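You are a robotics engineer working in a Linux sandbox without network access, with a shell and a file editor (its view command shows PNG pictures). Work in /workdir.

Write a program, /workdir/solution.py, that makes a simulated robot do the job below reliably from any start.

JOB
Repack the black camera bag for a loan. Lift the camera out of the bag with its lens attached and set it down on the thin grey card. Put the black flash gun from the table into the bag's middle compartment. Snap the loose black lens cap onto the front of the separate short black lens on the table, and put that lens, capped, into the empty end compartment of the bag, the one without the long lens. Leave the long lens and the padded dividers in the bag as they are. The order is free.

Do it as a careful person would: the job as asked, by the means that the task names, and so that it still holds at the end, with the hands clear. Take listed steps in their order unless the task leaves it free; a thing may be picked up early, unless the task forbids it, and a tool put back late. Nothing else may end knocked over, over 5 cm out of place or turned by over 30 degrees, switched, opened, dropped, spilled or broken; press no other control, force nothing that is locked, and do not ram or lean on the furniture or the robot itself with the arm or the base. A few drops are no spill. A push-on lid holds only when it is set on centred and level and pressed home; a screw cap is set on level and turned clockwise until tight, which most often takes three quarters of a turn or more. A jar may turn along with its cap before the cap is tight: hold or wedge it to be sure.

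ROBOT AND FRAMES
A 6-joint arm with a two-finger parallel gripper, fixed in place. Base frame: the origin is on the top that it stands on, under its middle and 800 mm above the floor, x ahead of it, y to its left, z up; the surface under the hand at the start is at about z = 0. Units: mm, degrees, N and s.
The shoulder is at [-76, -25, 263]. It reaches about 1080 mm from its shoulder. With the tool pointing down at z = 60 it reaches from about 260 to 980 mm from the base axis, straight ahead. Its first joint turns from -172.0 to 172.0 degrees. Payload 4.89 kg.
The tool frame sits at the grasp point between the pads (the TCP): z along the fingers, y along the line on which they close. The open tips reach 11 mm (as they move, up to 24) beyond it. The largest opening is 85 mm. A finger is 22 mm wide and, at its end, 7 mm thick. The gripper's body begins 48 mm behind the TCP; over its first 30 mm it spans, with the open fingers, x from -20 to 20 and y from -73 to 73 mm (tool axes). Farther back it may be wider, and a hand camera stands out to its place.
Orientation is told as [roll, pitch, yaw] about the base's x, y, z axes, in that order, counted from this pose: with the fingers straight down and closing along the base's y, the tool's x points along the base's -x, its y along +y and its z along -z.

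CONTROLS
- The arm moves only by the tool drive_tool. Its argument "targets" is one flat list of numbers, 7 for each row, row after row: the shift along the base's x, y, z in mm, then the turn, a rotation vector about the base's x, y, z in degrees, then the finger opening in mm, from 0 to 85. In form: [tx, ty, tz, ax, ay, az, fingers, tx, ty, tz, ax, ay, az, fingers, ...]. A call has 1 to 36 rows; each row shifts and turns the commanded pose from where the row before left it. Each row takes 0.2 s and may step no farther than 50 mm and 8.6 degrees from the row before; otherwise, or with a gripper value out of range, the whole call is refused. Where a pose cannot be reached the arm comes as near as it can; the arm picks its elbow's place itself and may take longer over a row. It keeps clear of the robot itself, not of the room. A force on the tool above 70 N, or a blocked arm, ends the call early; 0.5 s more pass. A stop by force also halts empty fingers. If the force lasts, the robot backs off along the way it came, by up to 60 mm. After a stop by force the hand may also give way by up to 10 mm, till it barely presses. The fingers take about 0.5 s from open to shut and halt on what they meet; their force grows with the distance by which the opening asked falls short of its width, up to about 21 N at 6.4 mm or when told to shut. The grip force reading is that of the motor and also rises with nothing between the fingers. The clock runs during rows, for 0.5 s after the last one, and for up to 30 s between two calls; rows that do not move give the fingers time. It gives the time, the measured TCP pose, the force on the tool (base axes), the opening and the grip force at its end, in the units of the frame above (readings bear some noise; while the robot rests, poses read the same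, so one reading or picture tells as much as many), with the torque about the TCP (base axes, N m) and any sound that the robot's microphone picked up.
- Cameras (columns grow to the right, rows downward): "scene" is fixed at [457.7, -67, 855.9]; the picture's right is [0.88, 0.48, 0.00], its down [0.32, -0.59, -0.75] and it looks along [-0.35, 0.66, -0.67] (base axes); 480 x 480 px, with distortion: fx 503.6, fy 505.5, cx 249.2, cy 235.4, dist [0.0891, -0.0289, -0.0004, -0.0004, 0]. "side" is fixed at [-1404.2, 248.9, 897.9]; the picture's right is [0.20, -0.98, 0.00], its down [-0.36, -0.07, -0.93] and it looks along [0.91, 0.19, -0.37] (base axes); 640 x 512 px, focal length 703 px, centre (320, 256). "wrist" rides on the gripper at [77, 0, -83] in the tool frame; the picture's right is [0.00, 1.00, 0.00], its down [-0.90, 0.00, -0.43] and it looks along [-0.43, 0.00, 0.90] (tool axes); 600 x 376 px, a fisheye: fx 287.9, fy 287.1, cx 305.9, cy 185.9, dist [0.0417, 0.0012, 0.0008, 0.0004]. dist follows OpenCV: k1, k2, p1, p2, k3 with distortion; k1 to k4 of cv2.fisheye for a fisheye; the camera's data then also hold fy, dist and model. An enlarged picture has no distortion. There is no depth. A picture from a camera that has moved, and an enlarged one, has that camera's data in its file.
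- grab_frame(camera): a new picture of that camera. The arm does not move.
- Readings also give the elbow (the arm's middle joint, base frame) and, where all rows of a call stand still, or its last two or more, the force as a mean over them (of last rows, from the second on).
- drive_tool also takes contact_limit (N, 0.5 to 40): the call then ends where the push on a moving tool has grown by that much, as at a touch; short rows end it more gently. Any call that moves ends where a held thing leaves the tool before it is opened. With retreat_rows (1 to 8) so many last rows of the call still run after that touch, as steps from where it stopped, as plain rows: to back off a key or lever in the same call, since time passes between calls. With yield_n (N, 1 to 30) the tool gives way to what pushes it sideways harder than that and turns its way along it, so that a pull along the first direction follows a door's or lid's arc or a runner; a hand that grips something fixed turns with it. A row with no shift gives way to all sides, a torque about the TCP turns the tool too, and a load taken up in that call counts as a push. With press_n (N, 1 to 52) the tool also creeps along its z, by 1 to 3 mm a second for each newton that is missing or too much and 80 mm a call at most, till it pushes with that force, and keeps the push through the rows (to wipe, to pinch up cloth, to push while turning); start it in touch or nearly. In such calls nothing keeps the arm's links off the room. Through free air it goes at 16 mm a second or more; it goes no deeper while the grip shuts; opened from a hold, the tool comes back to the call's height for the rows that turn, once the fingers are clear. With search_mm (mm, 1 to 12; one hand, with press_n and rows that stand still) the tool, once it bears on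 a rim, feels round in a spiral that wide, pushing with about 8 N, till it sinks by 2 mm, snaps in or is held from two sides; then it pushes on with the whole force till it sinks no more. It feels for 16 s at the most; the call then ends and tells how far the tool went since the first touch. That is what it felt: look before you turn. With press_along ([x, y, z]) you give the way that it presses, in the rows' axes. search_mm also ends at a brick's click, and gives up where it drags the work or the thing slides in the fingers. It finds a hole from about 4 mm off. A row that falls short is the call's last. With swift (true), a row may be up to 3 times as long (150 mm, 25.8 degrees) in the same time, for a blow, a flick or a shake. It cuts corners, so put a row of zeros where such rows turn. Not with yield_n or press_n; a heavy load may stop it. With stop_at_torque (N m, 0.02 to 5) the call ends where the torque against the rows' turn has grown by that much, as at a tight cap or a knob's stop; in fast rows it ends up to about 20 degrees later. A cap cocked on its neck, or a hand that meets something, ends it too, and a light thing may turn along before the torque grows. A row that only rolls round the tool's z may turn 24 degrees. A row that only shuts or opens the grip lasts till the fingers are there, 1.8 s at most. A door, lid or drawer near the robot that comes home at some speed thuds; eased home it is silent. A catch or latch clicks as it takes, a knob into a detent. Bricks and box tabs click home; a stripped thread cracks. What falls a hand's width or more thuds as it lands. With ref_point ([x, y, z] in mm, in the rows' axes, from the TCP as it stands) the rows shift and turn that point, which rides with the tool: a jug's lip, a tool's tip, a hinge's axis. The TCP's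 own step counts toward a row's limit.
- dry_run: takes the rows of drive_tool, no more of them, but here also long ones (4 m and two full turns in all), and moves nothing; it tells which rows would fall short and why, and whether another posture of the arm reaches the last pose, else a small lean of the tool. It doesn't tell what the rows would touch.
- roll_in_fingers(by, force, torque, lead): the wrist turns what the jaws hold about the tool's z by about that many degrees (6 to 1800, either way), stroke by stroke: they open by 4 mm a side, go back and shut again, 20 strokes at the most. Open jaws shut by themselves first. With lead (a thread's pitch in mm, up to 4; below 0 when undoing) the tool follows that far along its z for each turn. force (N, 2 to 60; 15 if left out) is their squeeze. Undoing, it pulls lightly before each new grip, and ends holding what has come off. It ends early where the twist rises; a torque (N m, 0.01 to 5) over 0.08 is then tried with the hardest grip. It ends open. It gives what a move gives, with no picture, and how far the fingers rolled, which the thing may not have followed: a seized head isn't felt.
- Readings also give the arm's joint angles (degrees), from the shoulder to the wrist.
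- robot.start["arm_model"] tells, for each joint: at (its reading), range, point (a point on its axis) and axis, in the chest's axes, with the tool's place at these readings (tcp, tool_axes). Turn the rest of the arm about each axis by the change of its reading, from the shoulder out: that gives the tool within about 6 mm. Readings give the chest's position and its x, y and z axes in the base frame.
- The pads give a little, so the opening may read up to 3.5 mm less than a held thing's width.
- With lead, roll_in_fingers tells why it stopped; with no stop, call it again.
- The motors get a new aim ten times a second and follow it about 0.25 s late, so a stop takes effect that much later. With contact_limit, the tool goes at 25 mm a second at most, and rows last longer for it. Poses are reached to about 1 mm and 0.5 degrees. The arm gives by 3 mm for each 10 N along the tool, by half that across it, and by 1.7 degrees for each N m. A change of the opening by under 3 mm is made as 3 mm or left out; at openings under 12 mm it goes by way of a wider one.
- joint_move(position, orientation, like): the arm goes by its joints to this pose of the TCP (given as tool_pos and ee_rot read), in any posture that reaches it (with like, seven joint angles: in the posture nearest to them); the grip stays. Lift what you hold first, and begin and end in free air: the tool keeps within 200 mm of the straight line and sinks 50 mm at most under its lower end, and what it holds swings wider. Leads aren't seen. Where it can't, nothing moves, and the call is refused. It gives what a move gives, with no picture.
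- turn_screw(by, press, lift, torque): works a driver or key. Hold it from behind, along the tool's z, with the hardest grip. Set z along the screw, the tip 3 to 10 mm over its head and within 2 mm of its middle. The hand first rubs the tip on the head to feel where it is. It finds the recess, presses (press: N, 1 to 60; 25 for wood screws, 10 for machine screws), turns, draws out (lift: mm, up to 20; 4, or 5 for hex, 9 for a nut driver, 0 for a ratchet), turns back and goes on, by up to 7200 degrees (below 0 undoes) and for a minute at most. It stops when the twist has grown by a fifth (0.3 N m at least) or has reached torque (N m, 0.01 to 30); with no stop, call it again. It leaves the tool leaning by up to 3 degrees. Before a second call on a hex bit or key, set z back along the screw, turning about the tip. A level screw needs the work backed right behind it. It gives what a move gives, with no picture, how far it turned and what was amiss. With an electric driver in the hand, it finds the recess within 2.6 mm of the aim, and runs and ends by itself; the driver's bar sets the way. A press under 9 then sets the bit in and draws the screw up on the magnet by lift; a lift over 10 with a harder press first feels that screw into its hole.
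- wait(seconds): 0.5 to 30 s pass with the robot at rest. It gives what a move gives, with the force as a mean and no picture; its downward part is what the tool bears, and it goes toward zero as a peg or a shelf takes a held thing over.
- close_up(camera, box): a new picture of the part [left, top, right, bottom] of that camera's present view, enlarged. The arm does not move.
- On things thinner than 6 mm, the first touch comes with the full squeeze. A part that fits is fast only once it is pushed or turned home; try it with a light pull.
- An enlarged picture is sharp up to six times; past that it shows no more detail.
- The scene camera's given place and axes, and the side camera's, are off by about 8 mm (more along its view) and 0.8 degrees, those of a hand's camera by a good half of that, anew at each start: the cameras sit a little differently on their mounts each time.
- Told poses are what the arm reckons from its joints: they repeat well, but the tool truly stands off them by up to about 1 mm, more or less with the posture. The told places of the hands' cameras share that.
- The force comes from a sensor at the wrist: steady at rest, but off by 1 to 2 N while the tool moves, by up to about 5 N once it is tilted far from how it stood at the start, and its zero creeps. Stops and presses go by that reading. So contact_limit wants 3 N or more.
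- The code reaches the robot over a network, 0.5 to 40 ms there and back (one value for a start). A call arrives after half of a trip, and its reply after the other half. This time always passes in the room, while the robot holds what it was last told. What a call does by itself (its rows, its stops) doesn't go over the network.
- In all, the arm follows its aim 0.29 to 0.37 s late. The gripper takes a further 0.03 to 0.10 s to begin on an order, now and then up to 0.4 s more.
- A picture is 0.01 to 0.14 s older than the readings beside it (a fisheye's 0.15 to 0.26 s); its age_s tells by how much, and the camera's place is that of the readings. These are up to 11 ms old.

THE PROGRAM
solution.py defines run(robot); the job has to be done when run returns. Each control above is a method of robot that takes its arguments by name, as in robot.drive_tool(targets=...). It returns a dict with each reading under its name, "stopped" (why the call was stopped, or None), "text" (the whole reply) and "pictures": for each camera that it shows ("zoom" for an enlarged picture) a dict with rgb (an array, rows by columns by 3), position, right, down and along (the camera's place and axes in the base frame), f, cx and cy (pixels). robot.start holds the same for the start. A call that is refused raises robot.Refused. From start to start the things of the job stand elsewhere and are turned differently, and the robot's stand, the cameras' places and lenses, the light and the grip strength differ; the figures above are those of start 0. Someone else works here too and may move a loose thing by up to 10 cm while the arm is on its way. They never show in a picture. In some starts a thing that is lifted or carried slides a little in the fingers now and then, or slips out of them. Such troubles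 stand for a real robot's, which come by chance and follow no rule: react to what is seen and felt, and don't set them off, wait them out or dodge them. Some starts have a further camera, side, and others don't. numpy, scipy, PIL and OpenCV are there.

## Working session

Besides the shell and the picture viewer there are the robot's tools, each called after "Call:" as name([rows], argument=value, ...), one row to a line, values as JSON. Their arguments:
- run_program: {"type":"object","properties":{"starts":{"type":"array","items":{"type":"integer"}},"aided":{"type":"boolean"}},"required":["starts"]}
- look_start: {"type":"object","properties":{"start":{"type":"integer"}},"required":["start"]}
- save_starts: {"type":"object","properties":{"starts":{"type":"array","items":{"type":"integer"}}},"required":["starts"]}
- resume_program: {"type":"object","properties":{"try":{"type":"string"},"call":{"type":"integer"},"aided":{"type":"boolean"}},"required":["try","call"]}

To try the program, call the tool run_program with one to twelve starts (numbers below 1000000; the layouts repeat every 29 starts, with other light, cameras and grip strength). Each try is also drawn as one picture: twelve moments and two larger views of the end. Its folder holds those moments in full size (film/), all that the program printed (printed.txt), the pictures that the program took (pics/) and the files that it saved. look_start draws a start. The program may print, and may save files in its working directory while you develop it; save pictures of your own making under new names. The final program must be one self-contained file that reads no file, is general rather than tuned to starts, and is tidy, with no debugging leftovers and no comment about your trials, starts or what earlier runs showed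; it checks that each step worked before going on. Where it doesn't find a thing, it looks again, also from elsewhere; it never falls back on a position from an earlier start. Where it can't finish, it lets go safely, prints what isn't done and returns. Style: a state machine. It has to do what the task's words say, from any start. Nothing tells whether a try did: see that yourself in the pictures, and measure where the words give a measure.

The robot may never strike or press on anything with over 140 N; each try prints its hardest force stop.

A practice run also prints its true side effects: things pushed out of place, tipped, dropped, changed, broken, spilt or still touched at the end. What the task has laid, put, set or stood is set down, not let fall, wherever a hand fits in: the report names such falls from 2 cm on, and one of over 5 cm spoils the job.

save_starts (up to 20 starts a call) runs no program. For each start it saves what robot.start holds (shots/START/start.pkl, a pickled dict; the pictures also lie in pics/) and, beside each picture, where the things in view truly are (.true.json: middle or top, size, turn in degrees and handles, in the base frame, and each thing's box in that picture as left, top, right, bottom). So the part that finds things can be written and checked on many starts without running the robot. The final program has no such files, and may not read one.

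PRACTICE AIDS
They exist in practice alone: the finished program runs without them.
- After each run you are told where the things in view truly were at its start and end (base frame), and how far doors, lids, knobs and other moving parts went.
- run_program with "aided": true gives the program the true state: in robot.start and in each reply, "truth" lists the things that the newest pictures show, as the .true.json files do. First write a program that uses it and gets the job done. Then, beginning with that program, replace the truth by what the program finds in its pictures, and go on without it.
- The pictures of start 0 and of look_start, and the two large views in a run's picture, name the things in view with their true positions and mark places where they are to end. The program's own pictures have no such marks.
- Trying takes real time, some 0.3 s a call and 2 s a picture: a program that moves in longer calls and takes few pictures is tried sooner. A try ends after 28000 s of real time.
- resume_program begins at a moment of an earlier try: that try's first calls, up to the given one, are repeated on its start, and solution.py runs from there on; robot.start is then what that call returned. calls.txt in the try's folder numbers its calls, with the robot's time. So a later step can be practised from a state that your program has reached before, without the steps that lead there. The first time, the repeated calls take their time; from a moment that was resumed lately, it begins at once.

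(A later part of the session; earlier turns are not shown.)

Call:
run_program(starts=[31,39,17,10], aided=true)

```text
start 31: the program ran to its end; ended at 198 s after 94 calls; force stops 0; side effects: none; picture: runs/034_start31/film.png
truly, at the start (base frame, mm): reflex camera middle [267.0, 805.0, 74.0], turned -139.0 degrees; grey card middle [6.0, 704.0, 1.0], turned 55.0 degrees; flash gun middle [2.0, 917.0, 30.0], turned -56.0 degrees; fixed telephoto lens middle [227.0, 419.0, 42.0], turned 11.0 degrees; zip pull middle [341.0, 593.0, 231.0], turned -84.0 degrees
truly, at the end (base frame, mm): reflex camera middle [21.0, 694.0, 64.0], turned -27.0 degrees; grey card middle [6.0, 704.0, 1.0], turned 55.0 degrees; flash gun middle [346.0, 807.0, 41.0], turned 109.0 degrees; fixed telephoto lens middle [327.0, 691.0, 53.0], turned 13.0 degrees; tablet strap middle [422.0, 813.0, 196.0], its own corners [[389.0, 824.0, 127.0], [393.0, 779.0, 127.0], [450.0, 801.0, 259.0], [460.0, 842.0, 268.0]], 55% lying open; zip pull middle [341.0, 593.0, 230.0], turned -84.0 degrees; zip pull middle [416.0, 641.0, 205.0], turned -70.0 degrees; camera bag middle [335.0, 819.0, 138.0]; fifty-five millimetre lens cap middle [327.0, 691.0, 98.0], turned -87.0 degrees; right padded divider middle [324.0, 758.0, 77.0], turned -90.0 degrees; zip pull middle [350.0, 1008.0, 233.0], turned 81.0 degrees; flash battery door middle [359.0, 807.0, 72.0], turned to -0.0 degrees (shut 0.0, open 120.0); right divider tab middle [238.0, 752.0, 75.0], turned to -0.0 degrees (shut -70.0, open 70.0); focus ring middle [327.0, 691.0, 62.0], turned to 0.0 degrees (shut 0.0, open 150.0); right divider front hook tape middle [226.0, 755.0, 75.0], turned to 0.0 degrees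 (shut -25.0, open 25.0); left padded divider middle [320.0, 871.0, 77.0], turned -90.0 degrees
truly, parts that move: card door turns from 0 (shut) to 120 (open) degrees: -0 at the start, -0 to -0 on the way, -0 at the end; battery door turns from 0 (shut) to 110 (open) degrees: 0 at the start, 0 to 0 on the way, 0 at the end; right divider tab turns from -70 (shut) to 70 (open) degrees: 0 at the start, -1.4 to 0 on the way, -0 at the end; zoom ring turns from 0 (shut) to 70 (open) degrees: 0 at the start, 0 to 0.3 on the way, 0.2 at the end; mode dial turns from 0 (shut) to 180 (open) degrees: 0 at the start, 0 to 0 on the way, 0 at the end; focus ring turns from 0 (shut) to 150 (open) degrees: 0 at the start, 0 to 0 on the way, 0 at the end; fixed telephoto aperture ring turns from 0 (shut) to 45 (open) degrees: 0 at the start, 0 to 0 on the way, 0 at the end; zoom sleeve slides from 0 (shut) to -30 (open) mm: -0 at the start, -0.3 to -0 on the way, -0.3 at the end
in hand [-0.9, -0.6, 20.7] [0.97]; overhang 0 [0.82]; lens down [0.9, 0.1, -30.7]; dot [-13.4, 13.4, 133.0, -3.1] bag [309.6, 805.6, 0.0, 0.3]; down [-0.2, 0.5, 0.9]; camera [9.1, 709.9, 0.0, 56.0] [6.1, 704.2, 0.0, 145.5]; flash down [1.0, 1.0, -45.3]; The bag is repacked.
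heard  snap thud

start 39: the program ran to its end; ended at 193 s after 94 calls; force stops 0; side effects: none; picture: runs/034_start39/film.png
truly, at the start (base frame, mm): reflex camera middle [793.0, 416.0, 74.0], turned 176.0 degrees; grey card middle [310.0, 414.0, 1.0], turned -102.0 degrees; flash gun middle [685.0, 682.0, 30.0], turned -101.0 degrees; fixed telephoto lens middle [426.0, 169.0, 42.0], turned -152.0 degrees; right bag compartment top [739.0, 275.0, 12.0], turned -135.0 degrees; zip pull middle [696.0, 214.0, 231.0], turned -129.0 degrees; zip pull middle [783.0, 194.0, 205.0], turned -115.0 degrees; zip pull middle [624.0, 324.0, 60.0], turned 146.0 degrees; focus ring middle [426.0, 169.0, 51.0], turned to 0.0 degrees (shut 0.0, open 150.0); zip pull middle [637.0, 226.0, 49.0], turned -136.0 degrees; card door middle [771.0, 427.0, 136.0], turned to -0.0 degrees (shut 0.0, open 120.0); battery door middle [765.0, 386.0, 115.0], turned to 0.0 degrees (shut 0.0, open 110.0); fixed telephoto aperture ring middle [426.0, 169.0, 13.0], turned to 0.0 degrees (shut 0.0, open 45.0); fifty-five millimetre lens cap middle [368.0, 269.0, 2.0], turned -135.0 degrees; right divider tab middle [736.0, 399.0, 76.0], turned to 0.0 degrees (shut -70.0, open 70.0)
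truly, at the end (base frame, mm): reflex camera middle [293.0, 417.0, 64.0], turned 175.0 degrees; grey card middle [310.0, 414.0, 1.0], turned -102.0 degrees; flash gun middle [852.0, 357.0, 65.0], turned 138.0 degrees; fixed telephoto lens middle [754.0, 295.0, 52.0], turned -149.0 degrees; right bag compartment top [739.0, 275.0, 11.0], turned -135.0 degrees; tablet strap middle [908.0, 312.0, 195.0], its own corners [[894.0, 343.0, 127.0], [864.0, 309.0, 127.0], [919.0, 284.0, 258.0], [956.0, 306.0, 268.0]], 55% lying open; zip pull middle [696.0, 214.0, 230.0], turned -129.0 degrees; zip pull middle [783.0, 194.0, 204.0], turned -115.0 degrees; camera bag middle [851.0, 377.0, 137.0]; flash battery door middle [851.0, 357.0, 99.0], turned to -0.0 degrees (shut 0.0, open 120.0); fifty-five millimetre lens cap middle [754.0, 295.0, 97.0], turned -132.0 degrees; right padded divider middle [801.0, 343.0, 77.0], turned -135.0 degrees; flash test button middle [878.0, 362.0, 88.0], slid to -0.0 (shut 0.0, open 2.0); flash lock wheel middle [881.0, 332.0, 81.0], turned to -0.0 degrees (shut 0.0, open 120.0); zip pull middle [996.0, 501.0, 233.0], turned 36.0 degrees; right divider tab middle [736.0, 399.0, 75.0], turned to 0.1 degrees (shut -70.0, open 70.0)
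truly, parts that move: focus ring turns from 0 (shut) to 150 (open) degrees: 0 at the start, 0 to 0.2 on the way, 0.2 at the end; card door turns from 0 (shut) to 120 (open) degrees: -0 at the start, -0 to -0 on the way, -0 at the end; battery door turns from 0 (shut) to 110 (open) degrees: 0 at the start, 0 to 0 on the way, 0 at the end; fixed telephoto aperture ring turns from 0 (shut) to 45 (open) degrees: 0 at the start, 0 to 0 on the way, 0 at the end; right divider tab turns from -70 (shut) to 70 (open) degrees: 0 at the start, -0.9 to 0.6 on the way, 0.1 at the end; camera power switch turns from 0 (shut) to 35 (open) degrees: 0 at the start, 0 to 0 on the way, 0 at the end; mode dial turns from 0 (shut) to 180 (open) degrees: 0 at the start, 0 to 0 on the way, 0 at the end; zoom ring turns from 0 (shut) to 70 (open) degrees: 0 at the start, 0 to 0.1 on the way, 0.1 at the end
in hand [-0.9, 0.0, 20.1] [0.94]; overhang 0 [0.85]; lens down [0.2, 0.7, -31.4]; dot [-13.5, 13.1, 133.0, -3.7] bag [823.8, 386.6, 0.0, 315.2]; down [-0.1, -0.3, 2.0]; camera [309.6, 407.8, 0.0, -102.1] [310.6, 414.9, 0.0, -12.5]; flash down [-0.4, 0.3, -45.3]; The bag is repacked.
heard  snap

start 17: the program ran to its end; ended at 214 s after 109 calls; force stops 0; side effects: none; picture: runs/034_start17/film.png
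truly, at the start (base frame, mm): reflex camera middle [793.0, 416.0, 74.0], turned 176.0 degrees; grey card middle [450.0, 552.0, 1.0], turned 44.0 degrees; flash gun middle [685.0, 682.0, 30.0], turned -101.0 degrees; fixed telephoto lens middle [474.0, 163.0, 42.0], turned 154.0 degrees; zip pull middle [696.0, 214.0, 231.0], turned -129.0 degrees
truly, at the end (base frame, mm): reflex camera middle [437.0, 565.0, 64.0], turned 157.0 degrees; grey card middle [450.0, 552.0, 1.0], turned 44.0 degrees; flash gun middle [851.0, 358.0, 41.0], turned 65.0 degrees; fixed telephoto lens middle [754.0, 293.0, 53.0], turned 161.0 degrees; tablet strap middle [908.0, 312.0, 196.0], its own corners [[894.0, 343.0, 127.0], [864.0, 309.0, 127.0], [919.0, 284.0, 259.0], [956.0, 305.0, 268.0]], 57% lying open; zip pull middle [696.0, 214.0, 230.0], turned -129.0 degrees; zip pull middle [783.0, 194.0, 205.0], turned -115.0 degrees; camera bag middle [851.0, 377.0, 138.0]; fifty-five millimetre lens cap middle [754.0, 293.0, 98.0], turned -113.0 degrees; right padded divider middle [801.0, 343.0, 77.0], turned -135.0 degrees; zip pull middle [996.0, 501.0, 233.0], turned 36.0 degrees; flash battery door middle [859.0, 348.0, 72.0], turned to -0.0 degrees (shut 0.0, open 120.0); right divider tab middle [736.0, 399.0, 75.0], turned to 0.0 degrees (shut -70.0, open 70.0); right divider front hook tape middle [729.0, 410.0, 75.0], turned to -0.0 degrees (shut -25.0, open 25.0); focus ring middle [754.0, 293.0, 62.0], turned to 0.7 degrees (shut 0.0, open 150.0); left padded divider middle [877.0, 425.0, 77.0], turned -135.0 degrees
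truly, parts that move: card door turns from 0 (shut) to 120 (open) degrees: -0 at the start, -0 to -0 on the way, -0 at the end; battery door turns from 0 (shut) to 110 (open) degrees: 0 at the start, 0 to 0 on the way, 0 at the end; right divider tab turns from -70 (shut) to 70 (open) degrees: 0 at the start, -0.9 to 0.3 on the way, 0 at the end; mode dial turns from 0 (shut) to 180 (open) degrees: 0 at the start, 0 to 0 on the way, 0 at the end; zoom ring turns from 0 (shut) to 70 (open) degrees: 0 at the start, 0 to 0.2 on the way, 0 at the end; focus ring turns from 0 (shut) to 150 (open) degrees: 0 at the start, 0 to 0.7 on the way, 0.7 at the end; fixed telephoto aperture ring turns from 0 (shut) to 45 (open) degrees: 0 at the start, 0 to 0 on the way, 0 at the end; battery door latch slides from 0 (shut) to 4 (open) mm: 0 at the start, 0 to 0 on the way, 0 at the end
Setback in SEAT_CAP: the lens cap slipped out of the fingers
in hand [-0.9, -0.5, 21.0] [1.0]; overhang 0 [0.83]; lens down [0.1, -0.0, -30.9]; dot [-13.4, 13.2, 133.0, -2.7] bag [824.0, 384.9, 0.0, 315.3]; down [0.2, 0.9, 5.5]; camera [449.8, 549.6, 0.0, -120.2] [449.5, 550.0, 0.0, 134.3]; flash down [0.0, 0.4, -44.9]; The bag is repacked.
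heard  thud snap

start 10: the program ran to its end; ended at 196 s after 97 calls; force stops 0; side effects: none; picture: runs/034_start10/film.png
truly, at the start (base frame, mm): reflex camera middle [793.0, 416.0, 74.0], turned 176.0 degrees; grey card middle [310.0, 414.0, 1.0], turned -102.0 degrees; flash gun middle [685.0, 682.0, 30.0], turned -101.0 degrees; fixed telephoto lens middle [426.0, 169.0, 42.0], turned -152.0 degrees; right bag compartment top [739.0, 275.0, 12.0], turned -135.0 degrees
truly, at the end (base frame, mm): reflex camera middle [292.0, 418.0, 64.0], turned 175.0 degrees; grey card middle [310.0, 414.0, 1.0], turned -102.0 degrees; flash gun middle [851.0, 356.0, 41.0], turned 68.0 degrees; fixed telephoto lens middle [755.0, 294.0, 53.0], turned -148.0 degrees; right bag compartment top [739.0, 275.0, 11.0], turned -135.0 degrees; tablet strap middle [908.0, 312.0, 196.0], its own corners [[893.0, 343.0, 127.0], [864.0, 309.0, 127.0], [919.0, 284.0, 259.0], [956.0, 305.0, 268.0]], 54% lying open; zip pull middle [696.0, 214.0, 230.0], turned -129.0 degrees; zip pull middle [783.0, 194.0, 205.0], turned -115.0 degrees; camera bag middle [851.0, 377.0, 138.0]; fifty-five millimetre lens cap middle [755.0, 294.0, 98.0], turned -132.0 degrees; right padded divider middle [801.0, 343.0, 77.0], turned -135.0 degrees; zip pull middle [996.0, 500.0, 233.0], turned 36.0 degrees; flash battery door middle [860.0, 347.0, 72.0], turned to -0.0 degrees (shut 0.0, open 120.0); right divider tab middle [736.0, 399.0, 75.0], turned to 0.2 degrees (shut -70.0, open 70.0); focus ring middle [755.0, 294.0, 62.0], turned to 0.4 degrees (shut 0.0, open 150.0); right divider front hook tape middle [729.0, 409.0, 75.0], turned to -0.2 degrees (shut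 -25.0, open 25.0)
truly, parts that move: card door turns from 0 (shut) to 120 (open) degrees: -0 at the start, -0 to -0 on the way, -0 at the end; battery door turns from 0 (shut) to 110 (open) degrees: 0 at the start, 0 to 0 on the way, 0 at the end; mode dial turns from 0 (shut) to 180 (open) degrees: 0 at the start, 0 to 0 on the way, 0 at the end; right divider tab turns from -70 (shut) to 70 (open) degrees: 0 at the start, -2.2 to 0.2 on the way, 0.2 at the end; zoom ring turns from 0 (shut) to 70 (open) degrees: 0 at the start, 0 to 0.2 on the way, 0.2 at the end; focus ring turns from 0 (shut) to 150 (open) degrees: 0 at the start, 0 to 0.4 on the way, 0.4 at the end; fixed telephoto aperture ring turns from 0 (shut) to 45 (open) degrees: 0 at the start, 0 to 0 on the way, 0 at the end; battery door latch slides from 0 (shut) to 4 (open) mm: 0 at the start, 0 to 0 on the way, 0 at the end
in hand [-1.6, -0.5, 22.3] [0.94]; overhang 0 [0.79]; lens down [0.4, 0.6, -30.4]; dot [-13.2, 13.4, 133.0, -2.0] bag [824.1, 386.2, 0.0, 315.3]; down [-0.8, 0.2, 0.9]; camera [308.5, 408.6, 0.0, -102.0] [310.3, 414.5, 0.0, -12.4]; flash down [-0.8, 1.4, -46.5]; The bag is repacked.
heard  snap
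```

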